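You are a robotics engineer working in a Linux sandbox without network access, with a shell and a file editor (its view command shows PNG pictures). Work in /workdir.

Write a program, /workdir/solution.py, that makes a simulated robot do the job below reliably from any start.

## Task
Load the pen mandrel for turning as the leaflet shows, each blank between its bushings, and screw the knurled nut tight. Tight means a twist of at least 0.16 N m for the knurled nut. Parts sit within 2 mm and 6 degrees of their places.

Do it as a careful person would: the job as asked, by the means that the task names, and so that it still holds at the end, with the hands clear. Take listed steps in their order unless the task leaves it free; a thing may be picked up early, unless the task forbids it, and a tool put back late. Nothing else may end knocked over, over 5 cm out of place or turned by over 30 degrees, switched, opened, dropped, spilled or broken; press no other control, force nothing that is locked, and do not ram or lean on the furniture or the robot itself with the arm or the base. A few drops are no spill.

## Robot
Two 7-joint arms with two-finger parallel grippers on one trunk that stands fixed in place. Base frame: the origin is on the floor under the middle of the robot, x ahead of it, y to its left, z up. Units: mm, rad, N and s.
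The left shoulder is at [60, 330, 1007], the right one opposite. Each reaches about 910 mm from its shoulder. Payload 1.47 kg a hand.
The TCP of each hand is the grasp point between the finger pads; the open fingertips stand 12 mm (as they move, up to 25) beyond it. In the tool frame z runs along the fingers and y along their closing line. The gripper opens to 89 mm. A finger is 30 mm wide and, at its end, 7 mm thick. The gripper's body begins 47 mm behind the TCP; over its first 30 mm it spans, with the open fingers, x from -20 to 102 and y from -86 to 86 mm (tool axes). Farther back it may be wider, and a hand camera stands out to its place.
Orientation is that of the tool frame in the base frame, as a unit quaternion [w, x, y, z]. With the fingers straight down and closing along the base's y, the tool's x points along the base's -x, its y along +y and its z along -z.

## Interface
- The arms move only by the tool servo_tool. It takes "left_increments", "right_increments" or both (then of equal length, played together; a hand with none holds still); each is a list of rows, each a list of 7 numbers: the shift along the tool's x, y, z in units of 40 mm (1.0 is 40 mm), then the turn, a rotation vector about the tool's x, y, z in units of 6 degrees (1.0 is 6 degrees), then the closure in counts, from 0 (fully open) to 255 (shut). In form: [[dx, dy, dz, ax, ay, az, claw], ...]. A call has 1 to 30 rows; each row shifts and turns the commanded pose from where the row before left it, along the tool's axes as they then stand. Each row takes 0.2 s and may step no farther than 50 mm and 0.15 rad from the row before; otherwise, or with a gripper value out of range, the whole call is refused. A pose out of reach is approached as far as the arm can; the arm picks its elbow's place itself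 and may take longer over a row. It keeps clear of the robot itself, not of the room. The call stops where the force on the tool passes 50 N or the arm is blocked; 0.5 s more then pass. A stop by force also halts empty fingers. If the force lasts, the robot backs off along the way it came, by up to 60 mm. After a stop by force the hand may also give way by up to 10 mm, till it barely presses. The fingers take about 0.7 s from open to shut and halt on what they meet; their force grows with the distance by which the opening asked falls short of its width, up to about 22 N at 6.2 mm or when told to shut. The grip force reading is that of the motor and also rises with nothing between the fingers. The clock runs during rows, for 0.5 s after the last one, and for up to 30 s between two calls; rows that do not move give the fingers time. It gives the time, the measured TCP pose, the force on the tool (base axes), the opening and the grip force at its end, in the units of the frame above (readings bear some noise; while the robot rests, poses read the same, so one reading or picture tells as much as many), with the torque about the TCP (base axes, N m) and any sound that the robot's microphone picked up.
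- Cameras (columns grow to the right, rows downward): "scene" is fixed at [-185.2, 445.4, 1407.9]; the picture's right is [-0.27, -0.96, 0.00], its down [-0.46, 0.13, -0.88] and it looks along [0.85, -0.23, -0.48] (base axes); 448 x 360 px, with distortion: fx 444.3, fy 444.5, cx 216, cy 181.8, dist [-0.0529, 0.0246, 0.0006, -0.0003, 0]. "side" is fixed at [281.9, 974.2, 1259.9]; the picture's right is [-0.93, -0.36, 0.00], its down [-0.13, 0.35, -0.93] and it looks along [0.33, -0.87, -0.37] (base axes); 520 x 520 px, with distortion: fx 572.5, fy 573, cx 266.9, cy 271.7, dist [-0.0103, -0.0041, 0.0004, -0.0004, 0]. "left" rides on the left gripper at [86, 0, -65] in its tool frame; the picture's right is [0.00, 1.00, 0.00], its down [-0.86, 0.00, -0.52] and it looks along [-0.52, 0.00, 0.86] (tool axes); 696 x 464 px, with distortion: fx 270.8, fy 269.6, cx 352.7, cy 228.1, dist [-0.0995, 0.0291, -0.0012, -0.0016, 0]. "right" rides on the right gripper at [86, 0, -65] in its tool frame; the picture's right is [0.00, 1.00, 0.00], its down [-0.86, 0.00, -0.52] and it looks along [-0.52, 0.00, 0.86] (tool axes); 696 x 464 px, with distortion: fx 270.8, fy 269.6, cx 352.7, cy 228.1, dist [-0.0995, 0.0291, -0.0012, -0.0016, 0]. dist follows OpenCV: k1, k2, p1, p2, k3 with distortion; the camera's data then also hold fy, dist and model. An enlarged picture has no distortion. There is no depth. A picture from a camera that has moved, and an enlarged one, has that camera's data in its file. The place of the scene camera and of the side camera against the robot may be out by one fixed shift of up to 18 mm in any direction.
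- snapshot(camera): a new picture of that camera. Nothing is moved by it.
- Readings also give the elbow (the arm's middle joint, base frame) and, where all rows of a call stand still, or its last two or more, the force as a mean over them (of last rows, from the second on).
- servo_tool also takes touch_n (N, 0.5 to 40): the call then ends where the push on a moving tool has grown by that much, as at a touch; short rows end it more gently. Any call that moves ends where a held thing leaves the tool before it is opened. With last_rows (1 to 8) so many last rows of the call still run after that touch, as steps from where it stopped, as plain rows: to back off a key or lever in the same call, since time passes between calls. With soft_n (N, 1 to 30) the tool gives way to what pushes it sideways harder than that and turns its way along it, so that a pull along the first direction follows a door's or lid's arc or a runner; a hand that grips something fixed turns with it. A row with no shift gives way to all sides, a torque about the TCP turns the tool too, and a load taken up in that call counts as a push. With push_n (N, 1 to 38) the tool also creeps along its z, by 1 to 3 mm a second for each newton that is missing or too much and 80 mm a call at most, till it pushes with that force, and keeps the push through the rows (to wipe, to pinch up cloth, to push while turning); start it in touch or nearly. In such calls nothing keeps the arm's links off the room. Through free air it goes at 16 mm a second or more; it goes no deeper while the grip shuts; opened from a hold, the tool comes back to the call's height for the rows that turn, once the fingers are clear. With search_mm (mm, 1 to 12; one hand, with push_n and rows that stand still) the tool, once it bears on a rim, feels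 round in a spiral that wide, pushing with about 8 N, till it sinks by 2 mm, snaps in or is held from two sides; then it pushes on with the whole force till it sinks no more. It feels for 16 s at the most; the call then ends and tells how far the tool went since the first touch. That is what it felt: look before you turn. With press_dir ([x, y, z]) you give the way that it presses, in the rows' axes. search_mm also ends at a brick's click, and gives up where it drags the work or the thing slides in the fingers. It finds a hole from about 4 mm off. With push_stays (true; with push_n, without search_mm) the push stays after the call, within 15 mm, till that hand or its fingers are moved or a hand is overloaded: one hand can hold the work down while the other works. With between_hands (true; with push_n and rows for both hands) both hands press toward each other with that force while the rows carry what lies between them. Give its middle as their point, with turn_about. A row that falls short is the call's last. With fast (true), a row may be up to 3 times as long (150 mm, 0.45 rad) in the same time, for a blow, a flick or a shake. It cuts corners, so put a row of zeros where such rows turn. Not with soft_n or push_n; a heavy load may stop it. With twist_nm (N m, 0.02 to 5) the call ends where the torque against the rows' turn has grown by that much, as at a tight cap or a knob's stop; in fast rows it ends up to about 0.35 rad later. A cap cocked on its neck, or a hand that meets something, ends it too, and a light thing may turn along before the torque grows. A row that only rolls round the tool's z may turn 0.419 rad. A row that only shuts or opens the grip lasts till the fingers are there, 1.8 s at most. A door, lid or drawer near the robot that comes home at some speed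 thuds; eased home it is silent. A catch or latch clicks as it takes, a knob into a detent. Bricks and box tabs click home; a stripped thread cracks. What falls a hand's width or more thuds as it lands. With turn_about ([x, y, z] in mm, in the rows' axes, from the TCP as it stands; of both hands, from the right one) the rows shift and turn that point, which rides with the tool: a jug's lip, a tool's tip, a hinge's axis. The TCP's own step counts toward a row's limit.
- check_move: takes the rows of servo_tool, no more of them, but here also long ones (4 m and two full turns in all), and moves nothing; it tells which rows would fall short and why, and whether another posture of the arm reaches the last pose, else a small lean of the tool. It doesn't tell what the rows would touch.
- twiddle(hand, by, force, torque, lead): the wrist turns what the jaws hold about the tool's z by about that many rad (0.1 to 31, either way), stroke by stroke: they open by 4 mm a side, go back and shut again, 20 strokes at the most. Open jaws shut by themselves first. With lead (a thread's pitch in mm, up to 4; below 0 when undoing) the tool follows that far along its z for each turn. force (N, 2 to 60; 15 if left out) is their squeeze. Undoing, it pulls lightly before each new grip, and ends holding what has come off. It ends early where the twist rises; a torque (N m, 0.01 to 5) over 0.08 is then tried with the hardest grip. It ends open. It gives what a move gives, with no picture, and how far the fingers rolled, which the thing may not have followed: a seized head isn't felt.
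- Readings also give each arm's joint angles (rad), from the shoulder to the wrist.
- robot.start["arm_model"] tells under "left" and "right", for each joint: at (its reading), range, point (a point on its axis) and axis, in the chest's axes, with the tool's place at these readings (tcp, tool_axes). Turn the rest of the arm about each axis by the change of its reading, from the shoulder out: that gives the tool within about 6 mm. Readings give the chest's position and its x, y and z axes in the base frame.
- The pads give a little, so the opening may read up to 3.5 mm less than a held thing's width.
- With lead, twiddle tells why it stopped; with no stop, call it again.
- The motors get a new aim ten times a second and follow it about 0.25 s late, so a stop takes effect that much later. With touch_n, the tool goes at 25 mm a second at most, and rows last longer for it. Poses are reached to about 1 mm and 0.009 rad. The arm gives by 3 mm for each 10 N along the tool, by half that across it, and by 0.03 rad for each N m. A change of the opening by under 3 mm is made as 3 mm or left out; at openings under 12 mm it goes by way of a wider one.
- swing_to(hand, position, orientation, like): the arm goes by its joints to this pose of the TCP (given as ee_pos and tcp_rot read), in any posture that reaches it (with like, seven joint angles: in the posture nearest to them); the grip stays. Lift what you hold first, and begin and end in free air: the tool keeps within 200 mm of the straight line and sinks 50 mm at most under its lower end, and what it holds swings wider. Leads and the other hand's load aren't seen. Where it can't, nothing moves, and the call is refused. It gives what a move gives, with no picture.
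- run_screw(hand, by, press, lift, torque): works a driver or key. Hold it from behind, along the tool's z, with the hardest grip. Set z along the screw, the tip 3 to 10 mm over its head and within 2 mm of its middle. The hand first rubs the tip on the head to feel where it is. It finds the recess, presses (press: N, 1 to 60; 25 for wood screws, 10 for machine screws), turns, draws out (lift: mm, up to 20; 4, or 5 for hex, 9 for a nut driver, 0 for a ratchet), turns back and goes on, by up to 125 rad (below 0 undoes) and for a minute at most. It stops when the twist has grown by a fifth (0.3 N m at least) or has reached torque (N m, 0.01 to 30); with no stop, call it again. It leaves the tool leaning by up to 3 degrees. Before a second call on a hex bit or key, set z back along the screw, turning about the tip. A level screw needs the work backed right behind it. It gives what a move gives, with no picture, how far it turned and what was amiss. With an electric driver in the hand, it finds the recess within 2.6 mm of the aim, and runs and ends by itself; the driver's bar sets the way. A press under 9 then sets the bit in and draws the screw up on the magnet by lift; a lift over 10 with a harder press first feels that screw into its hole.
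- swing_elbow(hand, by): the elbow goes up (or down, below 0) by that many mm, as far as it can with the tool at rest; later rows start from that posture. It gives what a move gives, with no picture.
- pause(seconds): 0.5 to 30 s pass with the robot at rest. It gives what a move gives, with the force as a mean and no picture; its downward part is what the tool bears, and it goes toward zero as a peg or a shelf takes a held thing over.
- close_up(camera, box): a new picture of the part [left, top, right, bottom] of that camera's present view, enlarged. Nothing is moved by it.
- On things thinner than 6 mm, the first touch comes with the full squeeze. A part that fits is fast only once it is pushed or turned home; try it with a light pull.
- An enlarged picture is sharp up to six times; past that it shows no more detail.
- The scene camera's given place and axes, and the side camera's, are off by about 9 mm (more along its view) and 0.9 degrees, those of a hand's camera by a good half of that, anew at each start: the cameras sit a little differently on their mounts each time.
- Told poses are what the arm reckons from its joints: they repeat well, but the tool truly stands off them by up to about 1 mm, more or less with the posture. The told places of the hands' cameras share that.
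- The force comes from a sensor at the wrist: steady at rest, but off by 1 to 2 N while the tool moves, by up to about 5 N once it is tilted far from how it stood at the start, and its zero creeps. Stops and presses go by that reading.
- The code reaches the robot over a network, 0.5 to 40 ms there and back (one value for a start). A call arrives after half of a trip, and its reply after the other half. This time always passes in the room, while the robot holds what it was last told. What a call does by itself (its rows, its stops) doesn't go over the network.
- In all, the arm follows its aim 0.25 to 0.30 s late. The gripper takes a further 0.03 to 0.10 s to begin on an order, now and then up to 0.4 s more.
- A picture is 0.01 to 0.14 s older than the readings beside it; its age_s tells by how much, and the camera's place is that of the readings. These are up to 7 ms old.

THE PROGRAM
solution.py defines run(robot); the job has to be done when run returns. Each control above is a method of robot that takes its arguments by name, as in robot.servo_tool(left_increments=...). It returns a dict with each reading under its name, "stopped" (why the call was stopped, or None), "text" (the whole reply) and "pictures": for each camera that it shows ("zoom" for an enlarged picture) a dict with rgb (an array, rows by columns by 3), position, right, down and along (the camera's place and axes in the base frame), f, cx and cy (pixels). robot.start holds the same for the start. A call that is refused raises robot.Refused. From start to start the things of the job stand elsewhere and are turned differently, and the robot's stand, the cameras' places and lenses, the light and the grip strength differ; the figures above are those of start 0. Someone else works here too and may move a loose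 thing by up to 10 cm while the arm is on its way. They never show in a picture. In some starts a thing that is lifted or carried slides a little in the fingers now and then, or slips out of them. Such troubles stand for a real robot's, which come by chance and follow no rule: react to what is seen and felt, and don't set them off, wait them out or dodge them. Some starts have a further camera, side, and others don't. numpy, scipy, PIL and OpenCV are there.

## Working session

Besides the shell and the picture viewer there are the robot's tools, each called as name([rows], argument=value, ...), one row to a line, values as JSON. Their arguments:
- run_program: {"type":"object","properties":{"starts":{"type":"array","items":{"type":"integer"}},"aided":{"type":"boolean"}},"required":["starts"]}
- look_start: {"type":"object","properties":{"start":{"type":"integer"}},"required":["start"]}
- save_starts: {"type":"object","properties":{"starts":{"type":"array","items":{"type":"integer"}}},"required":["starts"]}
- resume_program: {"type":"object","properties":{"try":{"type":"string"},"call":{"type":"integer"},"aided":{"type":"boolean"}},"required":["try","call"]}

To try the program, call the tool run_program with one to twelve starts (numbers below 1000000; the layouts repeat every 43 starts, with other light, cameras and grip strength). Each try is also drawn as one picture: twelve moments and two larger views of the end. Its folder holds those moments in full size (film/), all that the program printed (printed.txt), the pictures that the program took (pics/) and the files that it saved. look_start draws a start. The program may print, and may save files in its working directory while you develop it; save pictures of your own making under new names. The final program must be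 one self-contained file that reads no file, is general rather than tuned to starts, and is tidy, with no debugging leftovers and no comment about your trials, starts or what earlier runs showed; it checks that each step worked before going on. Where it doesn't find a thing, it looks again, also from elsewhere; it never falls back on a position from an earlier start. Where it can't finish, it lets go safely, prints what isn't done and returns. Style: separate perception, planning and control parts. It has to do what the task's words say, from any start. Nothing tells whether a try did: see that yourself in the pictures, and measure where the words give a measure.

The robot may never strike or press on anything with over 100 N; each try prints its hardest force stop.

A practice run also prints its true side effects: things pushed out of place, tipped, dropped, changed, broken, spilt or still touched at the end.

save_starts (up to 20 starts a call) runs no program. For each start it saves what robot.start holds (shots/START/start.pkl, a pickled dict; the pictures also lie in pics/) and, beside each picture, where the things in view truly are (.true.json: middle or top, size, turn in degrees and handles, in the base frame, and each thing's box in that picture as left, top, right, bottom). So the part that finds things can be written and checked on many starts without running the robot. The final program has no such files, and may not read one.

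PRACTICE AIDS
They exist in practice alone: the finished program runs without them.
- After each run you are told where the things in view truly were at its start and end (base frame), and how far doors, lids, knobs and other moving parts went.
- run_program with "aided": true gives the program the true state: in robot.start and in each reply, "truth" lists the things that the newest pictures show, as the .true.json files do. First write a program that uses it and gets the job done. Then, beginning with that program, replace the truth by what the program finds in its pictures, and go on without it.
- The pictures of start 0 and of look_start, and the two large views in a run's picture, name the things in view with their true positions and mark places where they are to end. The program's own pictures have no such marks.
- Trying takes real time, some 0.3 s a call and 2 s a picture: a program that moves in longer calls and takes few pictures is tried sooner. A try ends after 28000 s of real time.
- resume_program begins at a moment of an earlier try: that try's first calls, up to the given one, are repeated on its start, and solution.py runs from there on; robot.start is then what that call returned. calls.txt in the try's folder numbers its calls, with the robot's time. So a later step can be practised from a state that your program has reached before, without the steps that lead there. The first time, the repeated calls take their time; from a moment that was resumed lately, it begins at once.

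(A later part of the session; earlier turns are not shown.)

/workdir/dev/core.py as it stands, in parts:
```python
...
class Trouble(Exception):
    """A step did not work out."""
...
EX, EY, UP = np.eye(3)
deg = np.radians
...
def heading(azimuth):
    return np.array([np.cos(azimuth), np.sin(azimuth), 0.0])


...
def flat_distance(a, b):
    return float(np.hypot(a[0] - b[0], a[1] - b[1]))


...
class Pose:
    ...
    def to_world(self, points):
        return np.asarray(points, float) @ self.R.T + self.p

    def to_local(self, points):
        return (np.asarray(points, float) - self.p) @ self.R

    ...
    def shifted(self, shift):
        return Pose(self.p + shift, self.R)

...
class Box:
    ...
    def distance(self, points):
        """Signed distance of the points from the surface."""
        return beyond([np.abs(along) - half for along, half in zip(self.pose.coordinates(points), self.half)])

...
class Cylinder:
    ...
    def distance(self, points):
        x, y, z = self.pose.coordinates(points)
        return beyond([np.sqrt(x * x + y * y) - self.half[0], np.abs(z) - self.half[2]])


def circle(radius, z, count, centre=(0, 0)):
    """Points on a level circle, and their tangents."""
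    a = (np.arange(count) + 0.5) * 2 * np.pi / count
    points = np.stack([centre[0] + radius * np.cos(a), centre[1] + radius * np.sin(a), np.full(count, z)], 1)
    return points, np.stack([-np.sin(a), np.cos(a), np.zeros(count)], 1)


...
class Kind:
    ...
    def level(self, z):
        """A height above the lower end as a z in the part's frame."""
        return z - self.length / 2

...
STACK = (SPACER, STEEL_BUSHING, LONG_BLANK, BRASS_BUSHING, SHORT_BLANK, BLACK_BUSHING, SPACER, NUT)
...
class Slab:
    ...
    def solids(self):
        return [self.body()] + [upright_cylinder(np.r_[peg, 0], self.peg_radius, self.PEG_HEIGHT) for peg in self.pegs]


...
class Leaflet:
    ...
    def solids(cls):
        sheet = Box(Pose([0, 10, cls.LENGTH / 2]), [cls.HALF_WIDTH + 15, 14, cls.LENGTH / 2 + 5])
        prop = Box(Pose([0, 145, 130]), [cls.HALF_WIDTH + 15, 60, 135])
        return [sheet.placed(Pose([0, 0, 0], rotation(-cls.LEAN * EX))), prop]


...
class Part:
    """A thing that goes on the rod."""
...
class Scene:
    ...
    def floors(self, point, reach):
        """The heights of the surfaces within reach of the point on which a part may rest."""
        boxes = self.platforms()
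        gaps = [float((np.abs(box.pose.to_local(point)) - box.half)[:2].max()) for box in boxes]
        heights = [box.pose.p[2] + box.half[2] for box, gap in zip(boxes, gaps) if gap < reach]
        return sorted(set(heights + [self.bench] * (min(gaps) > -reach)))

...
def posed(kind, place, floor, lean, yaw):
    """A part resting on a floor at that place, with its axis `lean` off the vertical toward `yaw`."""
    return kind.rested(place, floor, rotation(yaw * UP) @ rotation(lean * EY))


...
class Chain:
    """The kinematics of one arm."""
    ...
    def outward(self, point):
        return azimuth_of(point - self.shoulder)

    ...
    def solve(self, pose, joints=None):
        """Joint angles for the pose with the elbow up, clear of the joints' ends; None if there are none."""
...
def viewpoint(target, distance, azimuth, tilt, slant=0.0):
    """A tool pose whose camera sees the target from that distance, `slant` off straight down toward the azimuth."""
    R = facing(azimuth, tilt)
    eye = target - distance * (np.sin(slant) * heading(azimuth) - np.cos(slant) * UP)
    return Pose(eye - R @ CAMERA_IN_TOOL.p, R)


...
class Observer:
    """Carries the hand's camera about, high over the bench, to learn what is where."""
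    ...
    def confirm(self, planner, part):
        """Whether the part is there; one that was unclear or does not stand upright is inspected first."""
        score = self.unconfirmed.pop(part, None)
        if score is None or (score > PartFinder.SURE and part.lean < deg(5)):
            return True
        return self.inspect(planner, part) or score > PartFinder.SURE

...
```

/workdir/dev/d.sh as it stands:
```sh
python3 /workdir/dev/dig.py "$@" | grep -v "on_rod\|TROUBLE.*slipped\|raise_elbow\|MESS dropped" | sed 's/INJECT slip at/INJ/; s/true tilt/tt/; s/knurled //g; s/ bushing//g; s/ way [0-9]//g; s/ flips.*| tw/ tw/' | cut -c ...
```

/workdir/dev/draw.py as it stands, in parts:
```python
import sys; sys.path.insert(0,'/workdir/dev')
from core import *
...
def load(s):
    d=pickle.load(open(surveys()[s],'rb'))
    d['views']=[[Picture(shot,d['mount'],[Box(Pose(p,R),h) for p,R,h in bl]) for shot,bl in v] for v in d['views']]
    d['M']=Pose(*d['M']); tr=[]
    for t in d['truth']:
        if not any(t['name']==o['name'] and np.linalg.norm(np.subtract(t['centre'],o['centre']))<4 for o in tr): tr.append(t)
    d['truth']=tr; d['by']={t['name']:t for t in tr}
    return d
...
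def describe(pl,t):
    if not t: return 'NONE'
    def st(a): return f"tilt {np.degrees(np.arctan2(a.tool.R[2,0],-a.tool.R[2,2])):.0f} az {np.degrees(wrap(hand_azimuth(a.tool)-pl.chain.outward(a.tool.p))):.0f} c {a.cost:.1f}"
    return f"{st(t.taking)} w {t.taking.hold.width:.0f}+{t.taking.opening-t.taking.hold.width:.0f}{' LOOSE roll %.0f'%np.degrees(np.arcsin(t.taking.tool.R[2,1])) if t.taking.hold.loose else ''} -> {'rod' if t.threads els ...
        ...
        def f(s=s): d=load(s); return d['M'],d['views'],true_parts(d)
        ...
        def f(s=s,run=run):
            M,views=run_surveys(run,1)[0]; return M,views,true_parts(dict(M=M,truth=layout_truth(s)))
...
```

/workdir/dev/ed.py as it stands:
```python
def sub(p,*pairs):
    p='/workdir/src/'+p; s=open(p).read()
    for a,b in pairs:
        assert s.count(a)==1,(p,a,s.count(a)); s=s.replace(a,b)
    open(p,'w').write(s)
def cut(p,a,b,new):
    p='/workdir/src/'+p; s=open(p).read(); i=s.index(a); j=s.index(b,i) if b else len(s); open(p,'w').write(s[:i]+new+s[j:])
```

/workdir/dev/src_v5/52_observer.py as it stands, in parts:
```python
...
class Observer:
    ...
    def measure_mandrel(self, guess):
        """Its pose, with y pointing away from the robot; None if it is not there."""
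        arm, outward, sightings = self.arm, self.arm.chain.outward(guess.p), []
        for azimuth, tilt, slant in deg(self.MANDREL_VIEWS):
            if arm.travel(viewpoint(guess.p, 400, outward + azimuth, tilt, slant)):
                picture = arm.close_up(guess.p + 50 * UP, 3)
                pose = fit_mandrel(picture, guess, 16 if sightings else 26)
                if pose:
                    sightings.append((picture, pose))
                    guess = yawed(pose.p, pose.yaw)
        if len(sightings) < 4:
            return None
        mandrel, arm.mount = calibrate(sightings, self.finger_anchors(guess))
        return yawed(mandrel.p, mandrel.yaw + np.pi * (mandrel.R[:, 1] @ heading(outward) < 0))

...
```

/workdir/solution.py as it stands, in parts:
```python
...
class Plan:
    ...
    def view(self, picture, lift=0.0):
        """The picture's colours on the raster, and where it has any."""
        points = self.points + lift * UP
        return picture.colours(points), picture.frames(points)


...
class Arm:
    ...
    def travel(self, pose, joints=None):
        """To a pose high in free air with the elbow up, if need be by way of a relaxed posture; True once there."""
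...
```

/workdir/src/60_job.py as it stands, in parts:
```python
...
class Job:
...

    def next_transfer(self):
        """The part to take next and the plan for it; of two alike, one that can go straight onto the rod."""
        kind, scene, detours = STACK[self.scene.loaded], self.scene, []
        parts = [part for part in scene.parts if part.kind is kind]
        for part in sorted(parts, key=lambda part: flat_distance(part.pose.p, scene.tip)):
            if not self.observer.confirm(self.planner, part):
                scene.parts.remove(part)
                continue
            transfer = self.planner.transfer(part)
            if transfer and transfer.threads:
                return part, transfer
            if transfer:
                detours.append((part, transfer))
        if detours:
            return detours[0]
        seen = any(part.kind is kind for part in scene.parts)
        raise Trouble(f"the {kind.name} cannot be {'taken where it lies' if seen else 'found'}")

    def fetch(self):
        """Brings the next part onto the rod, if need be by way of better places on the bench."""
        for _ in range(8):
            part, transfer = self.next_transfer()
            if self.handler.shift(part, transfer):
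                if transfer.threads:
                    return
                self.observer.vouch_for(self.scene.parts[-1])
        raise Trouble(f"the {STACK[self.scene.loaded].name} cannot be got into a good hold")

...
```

run_program(starts=[341,342,343,344,345,346], aided=true)

```text
start 341: the program ran to its end; ended at 565 s after 262 calls; force stops 0; side effects: none; picture: runs/047_start341/film.png
truly, at the start (base frame, mm): spacer middle [587.0, -110.0, 737.0], turned 36.0 degrees; steel bushing middle [713.0, -68.0, 754.0], turned -125.0 degrees; long pen blank middle [633.0, -386.0, 774.0], turned -73.0 degrees; brass bushing middle [712.0, -111.0, 758.0], turned 163.0 degrees; short pen blank middle [591.0, -461.0, 769.0], turned -106.0 degrees; black bushing middle [691.0, -160.0, 754.0], turned -92.0 degrees; spacer middle [550.0, -63.0, 737.0], turned 126.0 degrees; knurled nut middle [761.0, -172.0, 752.0], turned 137.0 degrees
truly, at the end (base frame, mm): spacer middle [688.0, -250.0, 771.0], turned 36.0 degrees; steel bushing middle [688.0, -249.0, 787.0], turned -125.0 degrees; long pen blank middle [688.0, -249.0, 819.0], turned 0.0 degrees; brass bushing middle [688.0, -250.0, 854.0], turned 131.0 degrees; short pen blank middle [688.0, -249.0, 884.0], turned -90.0 degrees; black bushing middle [688.0, -250.0, 910.0], turned -123.0 degrees; spacer middle [688.0, -250.0, 927.0], turned 127.0 degrees; knurled nut middle [688.0, -250.0, 942.0], turned -52.0 degrees
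The mandrel is loaded and its nut is tight.

start 342: the program ran to its end; ended at 733 s after 405 calls; force stops 0; side effects: none; picture: runs/047_start342/film.png
truly, at the start (base frame, mm): spacer middle [742.0, -199.0, 737.0], turned -3.0 degrees; steel bushing middle [558.0, -8.0, 754.0], turned -67.0 degrees; long pen blank middle [651.0, -295.0, 759.0], turned 114.0 degrees; brass bushing middle [578.0, -54.0, 758.0], turned -67.0 degrees; short pen blank middle [643.0, -428.0, 769.0], turned -59.0 degrees; black bushing middle [602.0, -79.0, 754.0], turned 110.0 degrees; spacer middle [760.0, 9.0, 737.0], turned 177.0 degrees; knurled nut middle [645.0, -79.0, 752.0], turned -67.0 degrees; bushing board middle [602.0, -44.0, 743.0], turned -67.0 degrees
truly, at the end (base frame, mm): spacer middle [688.0, -200.0, 927.0], turned 178.0 degrees; steel bushing middle [688.0, -200.0, 787.0], turned -70.0 degrees; long pen blank middle [688.0, -200.0, 819.0], turned 90.0 degrees; brass bushing middle [688.0, -200.0, 854.0], turned -62.0 degrees; short pen blank middle [688.0, -200.0, 884.0], turned 0.0 degrees; black bushing middle [688.0, -200.0, 910.0], turned 77.0 degrees; spacer middle [688.0, -200.0, 771.0], turned 177.0 degrees; knurled nut middle [688.0, -200.0, 942.0], turned 163.0 degrees
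The mandrel is loaded and its nut is tight.

start 343: the program ran to its end; ended at 576 s after 264 calls; force stops 0; side effects: none; picture: runs/047_start343/film.png
truly, at the start (base frame, mm): spacer middle [725.0, -165.0, 737.0], turned 65.0 degrees; steel bushing middle [579.0, -51.0, 754.0], turned -107.0 degrees; long pen blank middle [581.0, -264.0, 774.0], turned -68.0 degrees; brass bushing middle [552.0, -85.0, 758.0], turned -17.0 degrees; short pen blank middle [603.0, -320.0, 769.0], turned -68.0 degrees; black bushing middle [550.0, -147.0, 754.0], turned -107.0 degrees; spacer middle [759.0, -165.0, 737.0], turned -160.0 degrees; knurled nut middle [585.0, -152.0, 752.0], turned 68.0 degrees
truly, at the end (base frame, mm): spacer middle [688.0, -250.0, 771.0], turned 64.0 degrees; steel bushing middle [688.0, -250.0, 787.0], turned -105.0 degrees; long pen blank middle [688.0, -250.0, 819.0], turned -88.0 degrees; brass bushing middle [688.0, -250.0, 854.0], turned -5.0 degrees; short pen blank middle [688.0, -250.0, 884.0], turned -88.0 degrees; black bushing middle [688.0, -250.0, 910.0], turned -96.0 degrees; spacer middle [688.0, -250.0, 927.0], turned 140.0 degrees; knurled nut middle [688.0, -250.0, 942.0], turned -61.0 degrees
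The mandrel is loaded and its nut is tight.

start 344: the program ran to its end; ended at 606 s after 274 calls; force stops 0; side effects: none; picture: runs/047_start344/film.png
truly, at the start (base frame, mm): spacer middle [503.0, 310.0, 737.0], turned 5.0 degrees; steel bushing middle [477.0, 468.0, 754.0], turned 27.0 degrees; long pen blank middle [732.0, 272.0, 753.0], turned 45.0 degrees; brass bushing middle [496.0, 441.0, 758.0], turned -68.0 degrees; short pen blank middle [744.0, 165.0, 769.0], turned -108.0 degrees; black bushing middle [523.0, 396.0, 754.0], turned -45.0 degrees; spacer middle [473.0, 363.0, 737.0], turned -66.0 degrees; knurled nut middle [559.0, 433.0, 752.0], turned -45.0 degrees
truly, at the end (base frame, mm): spacer middle [663.0, 310.0, 771.0], turned -36.0 degrees; steel bushing middle [663.0, 310.0, 787.0], turned 58.0 degrees; long pen blank middle [663.0, 310.0, 819.0], turned -45.0 degrees; brass bushing middle [663.0, 310.0, 854.0], turned -44.0 degrees; short pen blank middle [664.0, 310.0, 884.0], turned -45.0 degrees; black bushing middle [664.0, 310.0, 910.0], turned -59.0 degrees; spacer middle [664.0, 310.0, 927.0], turned -111.0 degrees; knurled nut middle [663.0, 310.0, 942.0], turned 141.0 degrees
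The mandrel is loaded and its nut is tight.

start 345: the program ran to its end; ended at 559 s after 257 calls; force stops 0; side effects: none; picture: runs/047_start345/film.png
truly, at the start (base frame, mm): spacer middle [649.0, -134.0, 752.0], turned 5.0 degrees; steel bushing middle [568.0, -71.0, 754.0], turned -77.0 degrees; long pen blank middle [783.0, -382.0, 774.0], turned -129.0 degrees; brass bushing middle [579.0, -120.0, 758.0], turned -77.0 degrees; short pen blank middle [751.0, -455.0, 769.0], turned -116.0 degrees; black bushing middle [592.0, -221.0, 738.0], turned 14.0 degrees; spacer middle [578.0, -369.0, 737.0], turned 137.0 degrees; knurled nut middle [649.0, -172.0, 752.0], turned 94.0 degrees
truly, at the end (base frame, mm): spacer middle [688.0, -250.0, 771.0], turned -57.0 degrees; steel bushing middle [688.0, -250.0, 787.0], turned -78.0 degrees; long pen blank middle [688.0, -250.0, 819.0], turned -90.0 degrees; brass bushing middle [688.0, -250.0, 854.0], turned -83.0 degrees; short pen blank middle [688.0, -250.0, 884.0], turned -90.0 degrees; black bushing middle [688.0, -250.0, 910.0], turned 30.0 degrees; spacer middle [688.0, -250.0, 927.0], turned 171.0 degrees; knurled nut middle [688.0, -250.0, 942.0], turned -34.0 degrees
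The mandrel is loaded and its nut is tight.

start 346: the program ran to its end; ended at 590 s after 263 calls; force stops 0; side effects: none; picture: runs/047_start346/film.png
truly, at the start (base frame, mm): spacer middle [736.0, -42.0, 737.0], turned 91.0 degrees; steel bushing middle [656.0, -1.0, 754.0], turned -94.0 degrees; long pen blank middle [682.0, -376.0, 774.0], turned -96.0 degrees; brass bushing middle [652.0, -50.0, 758.0], turned -94.0 degrees; short pen blank middle [686.0, -431.0, 769.0], turned -65.0 degrees; black bushing middle [663.0, -92.0, 754.0], turned -75.0 degrees; spacer middle [543.0, -113.0, 737.0], turned -79.0 degrees; knurled nut middle [700.0, -104.0, 752.0], turned -94.0 degrees
truly, at the end (base frame, mm): spacer middle [688.0, -250.0, 927.0], turned 61.0 degrees; steel bushing middle [688.0, -250.0, 787.0], turned -95.0 degrees; long pen blank middle [688.0, -250.0, 819.0], turned -90.0 degrees; brass bushing middle [688.0, -250.0, 854.0], turned -124.0 degrees; short pen blank middle [688.0, -249.0, 884.0], turned 0.0 degrees; black bushing middle [688.0, -250.0, 910.0], turned -105.0 degrees; spacer middle [688.0, -250.0, 771.0], turned -80.0 degrees; knurled nut middle [688.0, -250.0, 942.0], turned 106.0 degrees
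The mandrel is loaded and its nut is tight.
```

```bash
cd /workdir && W=170 bash dev/d.sh 047 | grep -v "touch_down True over goal\|feel_down over goal"
```

```text
== 047_start341
[ 33 34s] survey brass [ 713. -106. 758.] WRONG([712.0, -111.0, 758.0] 0deg) 20deg 0.32 n=9
[116 196s] identify brass 0.53 [ 711.85 -109.69 757.74] lean 0 err [-0.15 1.31 -0.26] tt 0
[262 565s] END loaded 8 cpu 48 rss 601
   rod -0.5:0.73 0.1:0.71 0.7:0.60 -0.2:0.72 -0.5:0.69 -0.8:0.78 -1.1:0.51 7.6:0.69 1.0:0.71 | twiddle 33.5 | lifts 35 35 20 35 20 20 35 20
== 047_start342
[ 33 36s] survey n=8
[ 33 36s] transfer spacer: tilt -0 az -40 c 9.5 w 15+5 -> bench lean 0 tilt 0 az -10 c 0.1 drop 0
[164 262s] resting 0.00 shift [-1.04 -5.39 0. ] turn 0.0 lean 0 err [-12.31 -32.41 0.54] tt 0
[164 262s] TROUBLE in take : the black is no longer where it was
[188 277s] survey n=3
[213 320s] transfer spacer NONE
[213 320s] TROUBLE in fetch : the spacer cannot be taken where it lies
[236 338s] survey n=2
[236 338s] transfer spacer NONE
[236 338s] TROUBLE in fetch : the spacer cannot be taken where it lies
[254 366s] survey n=2
[254 366s] transfer spacer NONE
[254 366s] TROUBLE in fetch : the spacer cannot be taken where it lies
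[277 392s] survey n=2
[277 392s] transfer spacer NONE
[277 392s] TROUBLE in fetch : the spacer cannot be taken where it lies
[300 423s] survey n=2
[300 423s] transfer spacer NONE
[300 423s] TROUBLE in fetch : the spacer cannot be taken where it lies
[318 448s] survey n=2
[318 448s] transfer spacer: tilt 0 az 140 c 12.6 w 15+11 -> bench lean 0 tilt -0 az -11 c 0.1 drop 0
[333 483s] descend HIGH carry
[335 485s] between_fingers 0.27 shift [-0.12 0.17 -0.51] turn [ 0.02 -3.15 0. ] err [ 0.37 1.21 -0.89] tt 0
[343 499s] resting 0.62 shift [ 2.75 -0.16 0.61] turn 0.0 lean 0 err [0.39 0.85 0.59] tt 0
[405 733s] END loaded 8 cpu 129 rss 599
   rod -0.2:0.72 0.4:0.70 -2.0:0.68 -0.5:0.71 -0.2:0.72 13.3:0.22 -0.8:0.75 -1.1:0.24 -1.1:0.26 -0.8:0.25 -1.1:0.25 -1.1:0.24 -0.8:0.59 7.6:0.66 0.7:0.67 | twiddle 33.5 |
== 047_start343
[ 33 36s] survey n=8
[264 576s] END loaded 8 cpu 43 rss 599
   rod -0.2:0.75 0.4:0.73 1.3:0.73 0.1:0.75 0.1:0.73 -0.2:0.82 0.1:0.71 7.3:0.73 1.0:0.74 | twiddle 33.5 | lifts 35 35 20 35 20 35 20 20
== 047_start344
[ 33 37s] survey long blank [731. 272. 751.] 62deg 0.41 n=8
[106 184s] identify long blank 0.43 [731.42 272.07 751.66] lean 62 err [-0.58 0.07 -1.34] tt 63
[172 309s] between_fingers 0.47 shift [ 0.31 -0.03 -3.95] turn [-0.02 -4.1 0.11] err [ 0.32 0.93 -1.68] tt 4
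[274 606s] END loaded 8 cpu 75 rss 599
   rod 3.4:0.77 0.4:0.77 -0.2:0.73 -1.4:0.70 -0.2:0.67 -0.2:0.69 -0.5:0.73 0.7:0.65 7.9:0.55 1.6:0.56 | twiddle 33.5 | lifts 35 35 110 35 20 20 35 35
== 047_start345
[ 33 35s] survey black [ 593. -220. 738.] 90deg 0.49 n=8
[ 48 76s] descend HIGH carry
[167 275s] identify black 0.39 [ 592.68 -220.65 736.7 ] lean 90 err [ 0.68 0.35 -1.3 ] tt 90
[256 559s] END loaded 8 cpu 52 rss 601
   rod 0.7:0.73 -0.2:0.72 1.3:0.77 0.4:0.75 -0.2:0.75 -0.2:0.80 -0.2:0.67 7.6:0.70 1.0:0.72 | twiddle 33.5 | lifts 35 20 20 80 55 35 55
== 047_start346
[ 33 38s] survey n=8
[196 334s] transfer spacer: tilt 45 az -23 c 6.5 w 15+16 -> rod tilt 45 az -7 c 0.1 drop 0
[263 590s] END loaded 8 cpu 40 rss 602
   rod 0.1:0.75 1.3:0.74 2.2:0.64 0.7:0.71 0.1:0.71 0.4:0.82 0.1:0.75 8.2:0.69 2.2:0.70 | twiddle 33.5 | lifts 35 35 20 35 20 20 55 20
```

```bash
cd /workdir/dev && cat > /tmp/e9.py <<'EOF'
import sys; sys.path.insert(0,'/workdir/dev')
from ed import *
cut('60_job.py','    def next_transfer(self):','    def fetch(self):','''    def next_transfer(self):
        """The part to take next and the plan for it; of two alike the one nearer the rod, before the stack hems it in."""
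        kind, scene = STACK[self.scene.loaded], self.scene
        parts = [part for part in scene.parts if part.kind is kind]
        for part in sorted(parts, key=lambda part: flat_distance(part.pose.p, scene.tip)):
            if not self.observer.confirm(self.planner, part):
                scene.parts.remove(part)
                continue
            transfer = self.planner.transfer(part)
            if transfer:
                return part, transfer
        seen = any(part.kind is kind for part in scene.parts)
        raise Trouble(f"the {kind.name} cannot be {'taken where it lies' if seen else 'found'}")

'''.replace("The part to take next and the plan for it; of two alike the one nearer the rod, before the stack hems it in.","The next part and the plan for it; of two alike the one nearer the rod, before the stack hems it in."))
EOF
python3 /tmp/e9.py && ./build.sh dev/spy.py; cat > t_hem.py <<'EOF'
from draw import *
import time
# a standing part anywhere round the base, with the stack as high as it is when that part's turn comes
rng=np.random.default_rng(int(sys.argv[1])); S=[87,89,100,101,104,108,109,129,90,91,92,94,97,98,106,107,113,117,122,123,124,125,126,127,128,130]
for n in range(40):
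    s=S[rng.integers(len(S))]; pl=scene(s); sc=pl.scene; sc.loaded=i=int(rng.choice([3,5,6,6,7])); kind=STACK[i]
    for k in STACK[:i+1]: sc.parts.remove(min([p for p in sc.parts if p.kind is k],key=lambda p:flat_distance(p.pose.p,sc.mandrel.p)))
    while True:
        p=sc.mandrel.to_world([rng.uniform(-90,90),rng.uniform(-30,110),0]); pose=posed(kind,p,sc.floors(p,.01)[-1],deg(rng.choice([0,0,90])),rng.uniform(0,6.3))
        pts=pose.to_world(np.vstack([circle(r,kind.level(z),16)[0] for r,a,b in kind.barrels for z in (a,b)]))
        if min(so.distance(pts+.3*UP).min() for so in sc.solids()[1:])>0: break
    part=Part(kind,pose); sc.parts.append(part); t0=time.time(); t=pl.transfer(part)
    lf=[f for f in sc.fixtures if f.model is Leaflet][0]
    if not t or t.cost>12: print(s,kind.name,f'lean {np.degrees(part.lean):.0f}',sc.mandrel.to_local(p)[:2].round(),'to leaflet',-lf.pose.to_local(p)[1].round(),describe(pl,t)[:60],f'{time.time()-t0:.0f}s',flush=True)
EOF
export OMP_NUM_THREADS=1 OPENBLAS_NUM_THREADS=1; (timeout 550 python3 t_hem.py 0 & timeout 550 python3 t_hem.py 1; wait)
```

```text
101 spacer lean 0 [21. 24.] to leaflet 153.0 NONE 23s
129 spacer lean 90 [ 78. -24.] to leaflet 99.0 NONE 5s
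```

run_program(starts=[385,347,348,349,350,351], aided=true)

```text
start 385: the program ran to its end; ended at 599 s after 275 calls; force stops 0; side effects: none; picture: runs/048_start385/film.png
truly, at the start (base frame, mm): spacer middle [742.0, -199.0, 737.0], turned -3.0 degrees; steel bushing middle [558.0, -8.0, 754.0], turned -67.0 degrees; long pen blank middle [651.0, -295.0, 759.0], turned 114.0 degrees; brass bushing middle [578.0, -54.0, 758.0], turned -67.0 degrees; short pen blank middle [643.0, -428.0, 769.0], turned -59.0 degrees; black bushing middle [603.0, -79.0, 754.0], turned 110.0 degrees; spacer middle [760.0, 9.0, 737.0], turned 177.0 degrees; knurled nut middle [645.0, -79.0, 752.0], turned -67.0 degrees
truly, at the end (base frame, mm): spacer middle [688.0, -200.0, 927.0], turned -58.0 degrees; steel bushing middle [688.0, -200.0, 787.0], turned -74.0 degrees; long pen blank middle [688.0, -199.0, 819.0], turned 87.0 degrees; brass bushing middle [688.0, -200.0, 854.0], turned -66.0 degrees; short pen blank middle [688.0, -200.0, 884.0], turned -4.0 degrees; black bushing middle [688.0, -200.0, 910.0], turned 72.0 degrees; spacer middle [688.0, -199.0, 771.0], turned 157.0 degrees; knurled nut middle [688.0, -200.0, 942.0], turned 163.0 degrees
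The mandrel is loaded and its nut is tight.

start 347: the program ran to its end; ended at 585 s after 269 calls; force stops 0; side effects: none; picture: runs/048_start347/film.png
truly, at the start (base frame, mm): spacer middle [610.0, 273.0, 737.0], turned -10.0 degrees; steel bushing middle [476.0, 409.0, 754.0], turned -46.0 degrees; long pen blank middle [717.0, 183.0, 741.0], turned 101.0 degrees; brass bushing middle [511.0, 373.0, 758.0], turned -46.0 degrees; short pen blank middle [835.0, 130.0, 769.0], turned -24.0 degrees; black bushing middle [546.0, 337.0, 754.0], turned -46.0 degrees; spacer middle [435.0, 343.0, 737.0], turned 11.0 degrees; knurled nut middle [583.0, 373.0, 752.0], turned -46.0 degrees; bushing board middle [530.0, 391.0, 743.0], turned -46.0 degrees
truly, at the end (base frame, mm): spacer middle [663.0, 309.0, 771.0], turned -26.0 degrees; steel bushing middle [664.0, 310.0, 787.0], turned -92.0 degrees; long pen blank middle [664.0, 310.0, 819.0], turned 45.0 degrees; brass bushing middle [663.0, 310.0, 854.0], turned -31.0 degrees; short pen blank middle [663.0, 310.0, 884.0], turned 45.0 degrees; black bushing middle [663.0, 310.0, 910.0], turned -30.0 degrees; spacer middle [663.0, 310.0, 927.0], turned -34.0 degrees; knurled nut middle [663.0, 310.0, 942.0], turned 169.0 degrees
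The mandrel is loaded and its nut is tight.

start 348: the program ran to its end; ended at 553 s after 251 calls; force stops 0; side effects: none; picture: runs/048_start348/film.png
truly, at the start (base frame, mm): spacer middle [669.0, 76.0, 737.0], turned 120.0 degrees; steel bushing middle [683.0, 7.0, 754.0], turned -73.0 degrees; long pen blank middle [612.0, -212.0, 774.0], turned 57.0 degrees; brass bushing middle [697.0, -41.0, 758.0], turned -73.0 degrees; short pen blank middle [585.0, -309.0, 769.0], turned -38.0 degrees; black bushing middle [711.0, -89.0, 754.0], turned -73.0 degrees; spacer middle [568.0, 44.0, 737.0], turned 13.0 degrees; knurled nut middle [761.0, -74.0, 752.0], turned -73.0 degrees
truly, at the end (base frame, mm): spacer middle [688.0, -200.0, 927.0], turned 89.0 degrees; steel bushing middle [688.0, -200.0, 787.0], turned -134.0 degrees; long pen blank middle [688.0, -200.0, 819.0], turned 89.0 degrees; brass bushing middle [688.0, -200.0, 854.0], turned -105.0 degrees; short pen blank middle [688.0, -200.0, 884.0], turned 0.0 degrees; black bushing middle [688.0, -200.0, 910.0], turned -103.0 degrees; spacer middle [688.0, -200.0, 771.0], turned -46.0 degrees; knurled nut middle [688.0, -200.0, 942.0], turned 97.0 degrees
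The mandrel is loaded and its nut is tight.

start 349: the program ran to its end; ended at 682 s after 329 calls; force stops 0; side effects: none; picture: runs/048_start349/film.png
truly, at the start (base frame, mm): spacer middle [740.0, 327.0, 737.0], turned 74.0 degrees; steel bushing middle [467.0, 425.0, 754.0], turned -15.0 degrees; long pen blank middle [702.0, 172.0, 774.0], turned -56.0 degrees; brass bushing middle [493.0, 427.0, 758.0], turned 12.0 degrees; short pen blank middle [736.0, 122.0, 769.0], turned -56.0 degrees; black bushing middle [563.0, 399.0, 754.0], turned -15.0 degrees; spacer middle [426.0, 405.0, 737.0], turned -48.0 degrees; knurled nut middle [577.0, 449.0, 752.0], turned -15.0 degrees
truly, at the end (base frame, mm): spacer middle [664.0, 310.0, 771.0], turned -55.0 degrees; steel bushing middle [663.0, 310.0, 787.0], turned -26.0 degrees; long pen blank middle [663.0, 310.0, 819.0], turned 45.0 degrees; brass bushing middle [663.0, 310.0, 854.0], turned 29.0 degrees; short pen blank middle [663.0, 310.0, 884.0], turned -46.0 degrees; black bushing middle [663.0, 310.0, 910.0], turned -31.0 degrees; spacer middle [663.0, 310.0, 927.0], turned -94.0 degrees; knurled nut middle [663.0, 310.0, 942.0], turned 170.0 degrees
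The mandrel is loaded and its nut is tight.

start 350: the program ran to its end; ended at 586 s after 275 calls; force stops 0; side effects: none; picture: runs/048_start350/film.png
truly, at the start (base frame, mm): spacer middle [649.0, 49.0, 737.0], turned -55.0 degrees; steel bushing middle [610.0, -56.0, 754.0], turned -69.0 degrees; long pen blank middle [675.0, -332.0, 759.0], turned -148.0 degrees; brass bushing middle [645.0, -96.0, 758.0], turned 60.0 degrees; short pen blank middle [569.0, -391.0, 769.0], turned -125.0 degrees; black bushing middle [646.0, -149.0, 754.0], turned -69.0 degrees; spacer middle [792.0, -103.0, 737.0], turned -49.0 degrees; knurled nut middle [695.0, -130.0, 752.0], turned -69.0 degrees
truly, at the end (base frame, mm): spacer middle [688.0, -250.0, 927.0], turned -116.0 degrees; steel bushing middle [688.0, -250.0, 787.0], turned -102.0 degrees; long pen blank middle [688.0, -250.0, 819.0], turned -180.0 degrees; brass bushing middle [688.0, -250.0, 854.0], turned 53.0 degrees; short pen blank middle [688.0, -250.0, 884.0], turned -90.0 degrees; black bushing middle [688.0, -250.0, 910.0], turned -98.0 degrees; spacer middle [688.0, -250.0, 771.0], turned -50.0 degrees; knurled nut middle [688.0, -250.0, 942.0], turned 132.0 degrees
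The mandrel is loaded and its nut is tight.

start 351: the program ran to its end; ended at 560 s after 278 calls; force stops 0; side effects: none; picture: runs/048_start351/film.png
truly, at the start (base frame, mm): spacer middle [641.0, 408.0, 737.0], turned -100.0 degrees; steel bushing middle [477.0, 431.0, 754.0], turned -47.0 degrees; long pen blank middle [758.0, 208.0, 774.0], turned 23.0 degrees; brass bushing middle [521.0, 410.0, 758.0], turned 168.0 degrees; short pen blank middle [782.0, 131.0, 769.0], turned 36.0 degrees; black bushing middle [545.0, 358.0, 754.0], turned -47.0 degrees; spacer middle [643.0, 175.0, 737.0], turned -171.0 degrees; knurled nut middle [583.0, 394.0, 752.0], turned -47.0 degrees
truly, at the end (base frame, mm): spacer middle [663.0, 310.0, 771.0], turned -84.0 degrees; steel bushing middle [664.0, 310.0, 787.0], turned -92.0 degrees; long pen blank middle [664.0, 310.0, 819.0], turned 45.0 degrees; brass bushing middle [663.0, 310.0, 854.0], turned 156.0 degrees; short pen blank middle [663.0, 310.0, 884.0], turned 45.0 degrees; black bushing middle [663.0, 310.0, 910.0], turned -56.0 degrees; spacer middle [663.0, 310.0, 927.0], turned -155.0 degrees; knurled nut middle [663.0, 310.0, 942.0], turned 169.0 degrees
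The mandrel is loaded and its nut is tight.
```

```bash
cd /workdir && W=170 bash dev/d.sh 048 | grep -v "touch_down True over goal\|feel_down over goal"
```

```text
== 048_start347
[ 17 29s] calibrate [662.41 309.76 746.56] yaw 135.0 mount [ 1.34 -1.74 10.06] [ 0.05 0.02 -0.58] views 6 anchors 0
[ 33 38s] survey long blank [716. 183. 740.] 90deg 0.64 n=8
[ 94 164s] identify long blank 0.67 [715.72 183.04 739.74] lean 90 err [-1.28 0.04 -1.26] tt 90
[108 188s] between_fingers 0.72 shift [-2.03 0.38 -0.89] turn [ 0.03 -0.06 -0.03] err [-0.98 0.45 -1.78] tt 1
[269 585s] END loaded 8 cpu 49 rss 602
   rod 0.1:0.77 0.1:0.73 0.1:0.58 0.1:0.75 0.7:0.72 -0.2:0.73 -0.2:0.68 8.2:0.60 1.3:0.63 | twiddle 33.5 | lifts 35 35 55 35 20 20 35 20
== 048_start348
[ 33 36s] survey n=8
[104 169s] between_fingers 0.66 shift [ 0.7 -0.02 -2.28] turn [ 0.07 0.05 -0.08] err [ 0.88 -0.5 -2.58] tt 0
[179 289s] between_fingers 0.47 shift [-0.66 0.11 -2.65] turn [-0.05 -1.67 -0. ] err [ 0.07 0.11 -2.47] tt 0
[251 553s] END loaded 8 cpu 40 rss 601
   rod -0.5:0.74 0.4:0.75 -3.2:0.74 -0.2:0.78 -0.8:0.77 0.7:0.75 -0.5:0.63 7.6:0.61 0.4:0.65 | twiddle 33.5 | lifts 35 35 20 20 20 20 35 20
== 048_start349
[ 33 36s] survey n=8
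[ 33 36s] transfer spacer: tilt 45 az 91 c 4.8 w 15+5 -> rod tilt 45 az -43 c 4.1 drop 45
[ 49 78s] descend HIGH carry
[100 157s] servo_tool stopped: stopped in row 12 (left hand): the held thing left the tool; the commanded pose is now the measured one
[124 172s] survey long blank [593. 287. 740.] 90deg 0.54 n=6
[131 201s] identify long blank 0.63 [592.76 287.26 739.72] lean 90 err [-0.24 -1.74 -1.28] tt 90
[131 201s] transfer long blank: tilt 45 az 52 c 0.6 w 58+16 -> bench lean 90 tilt -0 az 14 c 0.1 drop 0
[158 248s] identify long blank 0.69 [588.11 201.06 739.65] lean 90 err [-0.89 -0.94 -1.35] tt 90
[172 274s] between_fingers 0.81 shift [-2.08 0.08 -1.45] turn [ 0.1 -0.3 0.04] err [-0.28 -0.06 -1.07] tt 180
[328 682s] END loaded 8 cpu 69 rss 599
   rod -0.8:0.68 -1.1:0.74 8.2:0.16 0.1:0.77 -0.2:0.74 -0.8:0.73 -0.5:0.78 -0.2:0.70 7.6:0.65 0.7:0.67 | twiddle 33.5 | lifts 35 20 20 55 20 20 20 35 55
== 048_start350
[ 33 36s] survey n=8
[ 49 68s] find_tip [ 1.01 -0.5 0. ] 0.93
[ 86 128s] transfer long blank: tilt 0 az 32 c 1.0 w 22+16 -> bench lean 0 tilt -0 az -7 c 0.1 drop 0
[144 225s] find_tip [ 1.2 -0.08 0. ] 0.93
[275 586s] END loaded 8 cpu 43 rss 599
   rod 1.0:0.74 2.5:0.72 -1.1:0.68 1.3:0.76 0.7:0.73 0.7:0.78 0.4:0.69 8.5:0.74 1.6:0.73 | twiddle 33.5 | lifts 35 35 35 55 35 20 20 35 35
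== 048_start351
[ 33 35s] survey n=8
[ 46 67s] find_tip [-0.72 1.04 -0. ] 0.91
[ 60 96s] resting 0.49 shift [-0.54 2.51 0.44] turn 0.0 lean 0 err [-0.41 -0.17 -1.44] tt 0
[124 194s] find_tip [-0.54 1.06 -0. ] 0.90
[193 299s] TROUBLE in take : the fingers did not close on the spacer
[217 314s] survey n=2
[232 344s] find_tip [-0.53 1.42 0. ] 0.90
[278 560s] END loaded 8 cpu 51 rss 602
   rod -1.4:0.64 -2.3:0.69 -1.1:0.58 -1.1:0.68 -2.3:0.70 -1.1:0.76 1.0:0.24 -1.1:0.65 6.7:0.68 -0.2:0.69 | twiddle 33.5 | lifts 55 35 20 35 20 20 35 20
== 048_start385
[ 9 18s] travel False refusals 0 wanted None got [ 0.54 0.34 -0.03 1.56 -0.73 1.2 1.62]
[ 9 18s] travel False refusals 0 wanted None got [ 0.54 0.34 -0.03 1.56 -0.73 1.2 1.62]
[ 13 24s] calibrate [ 689.24 -201.36 747. ] yaw 89.9 mount [ 5.36 -0.4 -1.5 ] [0.09 0.39 0.07] views 4 anchors 1
[ 29 31s] survey n=8
[ 29 31s] transfer spacer: tilt 0 az -40 c 9.3 w 15+7 -> bench lean 0 tilt -0 az -11 c 0.1 drop 0
[ 64 99s] between_fingers 0.41 shift [-2.28 0.16 -0.49] turn [ 0.22 0.18 -0. ] err [ 0.78 -0.04 -1.3 ] tt 1
[ 64 99s] find_tip [-0.65 1.39 0. ] 0.92
[ 91 144s] find_tip [-0.82 1.81 0. ] 0.92
[143 232s] find_tip [-0.2 1.05 0. ] 0.92
[169 273s] find_tip [-1.42 0.39 0. ] 0.93
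[248 413s] find_tip [-1.16 1.48 0. ] 0.91
[274 599s] END loaded 8 cpu 40 rss 585
   rod -0.5:0.74 -0.5:0.73 -2.3:0.58 -0.2:0.72 -0.8:0.69 -0.5:0.77 -0.5:0.74 7.6:0.62 1.3:0.66 | twiddle 33.5 | lifts 110 55 35 35 35 20 20 35 20
```

```bash
cd /workdir && grep -n "" runs/048_start351/log.txt | sed -n '/\[18[0-9]/,/\[23[0-9]/p' | cut -c1-200 | head -14; cd dev; cat > t_views.py <<'EOF'
from draw import *
import collections
C=collections.Counter()
for s in range(46):
    st=pickle.load(open(f'/workdir/shots/{s}/start.pkl','rb'))
    M=[t for f in glob.glob(f'/workdir/shots/{s}/pics/*.true.json') for j in [json.load(open(f))] for t in (j if isinstance(j,list) else j.get('things',j.get('truth'))) if 'mandrel' in t['name'] and 'leaflet' not in t['name']]
    if not M: continue
    p=np.array([*M[0]['centre'][:2],748.]); side='left' if p[1]>0 else 'right'
    ch=Chain(st['arm_model'][side],st['chest position'],st['chest axes']); o=ch.outward(p)
    for err in (0,15,30):
        q=p+err*heading(o)
        r=tuple(next((b for b in (0,30,60,90) if ch.solve(viewpoint(q,400,o+a,t,sl).shifted(-b*heading(o))) is not None),None) for a,t,sl in deg(Observer.MANDREL_VIEWS))
        C[tuple(p[:2].round(-1)),err,r]+=1
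for k in sorted(C,key=str): print([float(x) for x in k[0]],k[1:],C[k])
EOF
python3 t_views.py
```

```text
52:[181   283s] on_rod black bushing [-1.1   0.76] err [ 0.93 -1.45 -1.35] true tilt 0
53:[181   283s] transfer spacer: tilt 45 az 0 c 0.0 way 1 w 15+16 -> rod tilt 45 az 2 c 0.0 way 1 drop 0
54:[185   290s] resting 0.65 shift [-1.23  1.17  0.68] turn 0.0 lean 0 err [-0.41 -1.08 -0.88] true tilt 0
55:[193   299s] TROUBLE in take : the fingers did not close on the spacer
56:[196   305s] on_rod spacer [1.   0.24] err [  0.93  -1.45 154.15] true tilt 0
57:[217   314s] find_all knurled nut [584. 393. 750.] 0deg 0.55; spacer [735. 188. 735.] 0deg 0.50
58:[217   314s] transfer spacer: tilt 62 az 27 c 0.3 way 1 w 15+16 -> rod tilt 62 az 2 c 0.0 way 1 drop 0
59:[221   330s] resting 0.65 shift [-1.65  1.05  0.71] turn 0.0 lean 0 err [ 0.08 -0.21 -0.87] true tilt 0
60:[228   337s] can_follow True lift 35 across 148 turn 15 back 38
61:[232   344s] between_fingers 0.42 shift [-0.01  0.16  0.02] turn [-0.11  0.13  0.  ] err [-0.69 -0.08 -1.03] true tilt 0
```

```bash
cd /workdir/dev; cat > t_views.py <<'EOF'
from draw import *
import collections
C=collections.Counter()
for s in range(0,46,3):
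    st=pickle.load(open(f'/workdir/shots/{s}/start.pkl','rb'))
    for p in ([663,310,748.],[688,-250,748.],[688,-200,748.]):
        p=np.array(p); side='left' if p[1]>0 else 'right'
        ch=Chain(st['arm_model'][side],st['chest position'],st['chest axes']); o=ch.outward(p)
        for err in (0,25):
            q=p+err*heading(o)
            r=tuple(next((b for b in (0,30,60,90) if ch.solve(viewpoint(q,400,o+a,t,sl).shifted(-b*heading(o))) is not None),None) for a,t,sl in deg(Observer.MANDREL_VIEWS))
            C[tuple(p[:2].tolist()),err,r]+=1
for k in sorted(C,key=str): print(k,C[k])
EOF
python3 t_views.py; grep -h calibrate ../runs/04*/log.txt | grep -o "views.*" | sort | uniq -c
```

```text
((663.0, 310.0), 0, (0, 0, 0, 0, 0, 0)) 16
((663.0, 310.0), 25, (0, 0, 0, 0, 0, 0)) 16
((688.0, -200.0), 0, (0, 0, 0, 0, 0, 0)) 16
((688.0, -200.0), 25, (0, 0, 0, 0, 30, 30)) 16
((688.0, -250.0), 0, (0, 0, 0, 0, 0, 0)) 16
((688.0, -250.0), 25, (0, 0, 0, 0, 30, 30)) 16
      1 views 4 anchors 1
      2 views 6 anchors 0
     31 views 6 anchors 1
```

```bash
cd /workdir/dev && cat > /tmp/e10.py <<'EOF'
import sys; sys.path.insert(0,'/workdir/dev')
from ed import *
sub('52_observer.py',('''            if arm.travel(viewpoint(guess.p, 400, outward + azimuth, tilt, slant)):
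''','''            view = viewpoint(guess.p, 400, outward + azimuth, tilt, slant)
            if any(arm.travel(view.shifted(-nearer * heading(outward))) for nearer in (0, 35, 70)):
'''))
EOF
python3 /tmp/e10.py && ./build.sh && python3 lint.py && cp ../solution.py final_candidate2.py && rm -rf src_v6 && cp -r ../src src_v6; md5sum ../solution.py
```

```text
unused local spot_mandrel {'vote'}
unused local edges {'eye'}
unused local edges {'eye', 'step'}
unused local edges {'eye'}
unused local edges {'eye', 'step'}
no docstring: ['edges', 'residuals', 'tones', 'fitted']
2558 lines; longest 120 trailing 0 prints ['print(f"Not done: {reason}. Still to be fitted: {\', \'.join(kind.name for kind in left)}.")', 'print(f"Not cleared away: {trouble}.")', 'print("The mandrel is loaded and its nut is tight.")'] []
d283bb80fd456b77eacd5f27a1473fd6  ../solution.py
```

run_program(starts=[352,353,354,355,356,357])

```text
start 352: the program ran to its end; ended at 608 s after 296 calls; force stops 0; side effects: none; picture: runs/049_start352/film.png
truly, at the start (base frame, mm): spacer middle [658.0, 407.0, 737.0], turned -42.0 degrees; steel bushing middle [470.0, 474.0, 754.0], turned -57.0 degrees; long pen blank middle [723.0, 143.0, 774.0], turned -83.0 degrees; brass bushing middle [497.0, 432.0, 758.0], turned -57.0 degrees; short pen blank middle [731.0, 83.0, 769.0], turned -83.0 degrees; black bushing middle [559.0, 330.0, 739.0], turned 73.0 degrees; spacer middle [674.0, 419.0, 737.0], turned 125.0 degrees; knurled nut middle [588.0, 412.0, 752.0], turned 121.0 degrees; bushing board middle [519.0, 446.0, 743.0], turned -57.0 degrees
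truly, at the end (base frame, mm): spacer middle [663.0, 309.0, 927.0], turned -98.0 degrees; steel bushing middle [663.0, 309.0, 787.0], turned -109.0 degrees; long pen blank middle [663.0, 309.0, 819.0], turned -45.0 degrees; brass bushing middle [663.0, 309.0, 854.0], turned -42.0 degrees; short pen blank middle [664.0, 309.0, 884.0], turned -45.0 degrees; black bushing middle [664.0, 310.0, 910.0], turned 57.0 degrees; spacer middle [664.0, 310.0, 771.0], turned 84.0 degrees; knurled nut middle [663.0, 310.0, 942.0], turned -26.0 degrees
The mandrel is loaded and its nut is tight.

start 353: the program ran to its end; ended at 587 s after 264 calls; force stops 0; side effects: none; picture: runs/049_start353/film.png
truly, at the start (base frame, mm): spacer middle [728.0, -128.0, 737.0], turned -104.0 degrees; steel bushing middle [616.0, 16.0, 754.0], turned -111.0 degrees; long pen blank middle [639.0, -380.0, 774.0], turned 37.0 degrees; brass bushing middle [605.0, -46.0, 758.0], turned -176.0 degrees; short pen blank middle [646.0, -421.0, 769.0], turned -55.0 degrees; black bushing middle [580.0, -77.0, 754.0], turned -111.0 degrees; spacer middle [599.0, -261.0, 737.0], turned 107.0 degrees; knurled nut middle [639.0, -116.0, 752.0], turned 65.0 degrees
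truly, at the end (base frame, mm): spacer middle [688.0, -200.0, 927.0], turned 16.0 degrees; steel bushing middle [688.0, -200.0, 787.0], turned -142.0 degrees; long pen blank middle [688.0, -200.0, 819.0], turned 90.0 degrees; brass bushing middle [688.0, -200.0, 854.0], turned 150.0 degrees; short pen blank middle [688.0, -200.0, 884.0], turned 0.0 degrees; black bushing middle [688.0, -200.0, 910.0], turned -112.0 degrees; spacer middle [688.0, -200.0, 771.0], turned 107.0 degrees; knurled nut middle [688.0, -200.0, 942.0], turned -66.0 degrees
The mandrel is loaded and its nut is tight.

start 354: the program ran to its end; ended at 633 s after 316 calls; force stops 0; side effects: none; picture: runs/049_start354/film.png
truly, at the start (base frame, mm): spacer middle [608.0, 281.0, 737.0], turned 170.0 degrees; steel bushing middle [489.0, 395.0, 754.0], turned -36.0 degrees; long pen blank middle [754.0, 230.0, 774.0], turned -79.0 degrees; brass bushing middle [530.0, 366.0, 758.0], turned -36.0 degrees; short pen blank middle [756.0, 191.0, 769.0], turned 126.0 degrees; black bushing middle [570.0, 336.0, 754.0], turned -36.0 degrees; spacer middle [758.0, 328.0, 737.0], turned -108.0 degrees; knurled nut middle [601.0, 378.0, 752.0], turned -36.0 degrees
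truly, at the end (base frame, mm): spacer middle [664.0, 310.0, 771.0], turned 156.0 degrees; steel bushing middle [664.0, 310.0, 787.0], turned -52.0 degrees; long pen blank middle [664.0, 310.0, 819.0], turned -45.0 degrees; brass bushing middle [663.0, 310.0, 854.0], turned -23.0 degrees; short pen blank middle [664.0, 310.0, 884.0], turned 135.0 degrees; black bushing middle [663.0, 309.0, 910.0], turned -20.0 degrees; spacer middle [663.0, 310.0, 927.0], turned 103.0 degrees; knurled nut middle [663.0, 310.0, 942.0], turned 117.0 degrees
The mandrel is loaded and its nut is tight.

start 355: the program ran to its end; ended at 583 s after 272 calls; force stops 0; side effects: none; picture: runs/049_start355/film.png
truly, at the start (base frame, mm): spacer middle [590.0, 334.0, 737.0], turned 57.0 degrees; steel bushing middle [471.0, 463.0, 754.0], turned -127.0 degrees; long pen blank middle [719.0, 212.0, 741.0], turned 179.0 degrees; brass bushing middle [494.0, 423.0, 758.0], turned -41.0 degrees; short pen blank middle [713.0, 85.0, 769.0], turned -84.0 degrees; black bushing middle [532.0, 390.0, 754.0], turned -41.0 degrees; spacer middle [635.0, 451.0, 737.0], turned 6.0 degrees; knurled nut middle [566.0, 430.0, 752.0], turned -41.0 degrees
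truly, at the end (base frame, mm): spacer middle [663.0, 310.0, 771.0], turned 72.0 degrees; steel bushing middle [663.0, 309.0, 787.0], turned -112.0 degrees; long pen blank middle [663.0, 309.0, 819.0], turned -45.0 degrees; brass bushing middle [663.0, 310.0, 854.0], turned -26.0 degrees; short pen blank middle [663.0, 310.0, 884.0], turned -45.0 degrees; black bushing middle [663.0, 310.0, 910.0], turned -55.0 degrees; spacer middle [663.0, 309.0, 927.0], turned -38.0 degrees; knurled nut middle [663.0, 310.0, 942.0], turned 145.0 degrees
The mandrel is loaded and its nut is tight.

start 356: the program ran to its end; ended at 676 s after 312 calls; force stops 0; side effects: none; picture: runs/049_start356/film.png
truly, at the start (base frame, mm): spacer middle [501.0, 521.0, 737.0], turned -94.0 degrees; steel bushing middle [442.0, 385.0, 754.0], turned -40.0 degrees; long pen blank middle [618.0, 196.0, 741.0], turned 45.0 degrees; brass bushing middle [480.0, 353.0, 758.0], turned -40.0 degrees; short pen blank middle [738.0, 146.0, 769.0], turned -30.0 degrees; black bushing middle [518.0, 321.0, 754.0], turned -40.0 degrees; spacer middle [787.0, 244.0, 737.0], turned 51.0 degrees; knurled nut middle [552.0, 361.0, 752.0], turned -40.0 degrees
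truly, at the end (base frame, mm): spacer middle [664.0, 310.0, 927.0], turned -145.0 degrees; steel bushing middle [663.0, 310.0, 788.0], turned -89.0 degrees; long pen blank middle [663.0, 310.0, 819.0], turned 45.0 degrees; brass bushing middle [664.0, 310.0, 854.0], turned -83.0 degrees; short pen blank middle [663.0, 310.0, 884.0], turned 44.0 degrees; black bushing middle [663.0, 310.0, 910.0], turned -54.0 degrees; spacer middle [663.0, 310.0, 771.0], turned 6.0 degrees; knurled nut middle [663.0, 310.0, 941.0], turned -173.0 degrees
The mandrel is loaded and its nut is tight.

start 357: the program ran to its end; ended at 613 s after 266 calls; force stops 0; side effects: none; picture: runs/049_start357/film.png
truly, at the start (base frame, mm): spacer middle [709.0, 354.0, 737.0], turned -63.0 degrees; steel bushing middle [452.0, 429.0, 754.0], turned -61.0 degrees; long pen blank middle [698.0, 139.0, 774.0], turned 38.0 degrees; brass bushing middle [493.0, 397.0, 758.0], turned -32.0 degrees; short pen blank middle [767.0, 110.0, 769.0], turned -12.0 degrees; black bushing middle [501.0, 342.0, 754.0], turned -61.0 degrees; spacer middle [657.0, 408.0, 737.0], turned -59.0 degrees; knurled nut middle [547.0, 367.0, 752.0], turned -61.0 degrees; bushing board middle [500.0, 398.0, 743.0], turned -61.0 degrees
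truly, at the end (base frame, mm): spacer middle [663.0, 309.0, 927.0], turned -81.0 degrees; steel bushing middle [663.0, 310.0, 787.0], turned -106.0 degrees; long pen blank middle [663.0, 310.0, 819.0], turned 45.0 degrees; brass bushing middle [663.0, 309.0, 854.0], turned -55.0 degrees; short pen blank middle [663.0, 310.0, 884.0], turned 44.0 degrees; black bushing middle [663.0, 309.0, 910.0], turned -49.0 degrees; spacer middle [664.0, 310.0, 771.0], turned -75.0 degrees; knurled nut middle [663.0, 310.0, 941.0], turned 158.0 degrees
The mandrel is loaded and its nut is tight.
```

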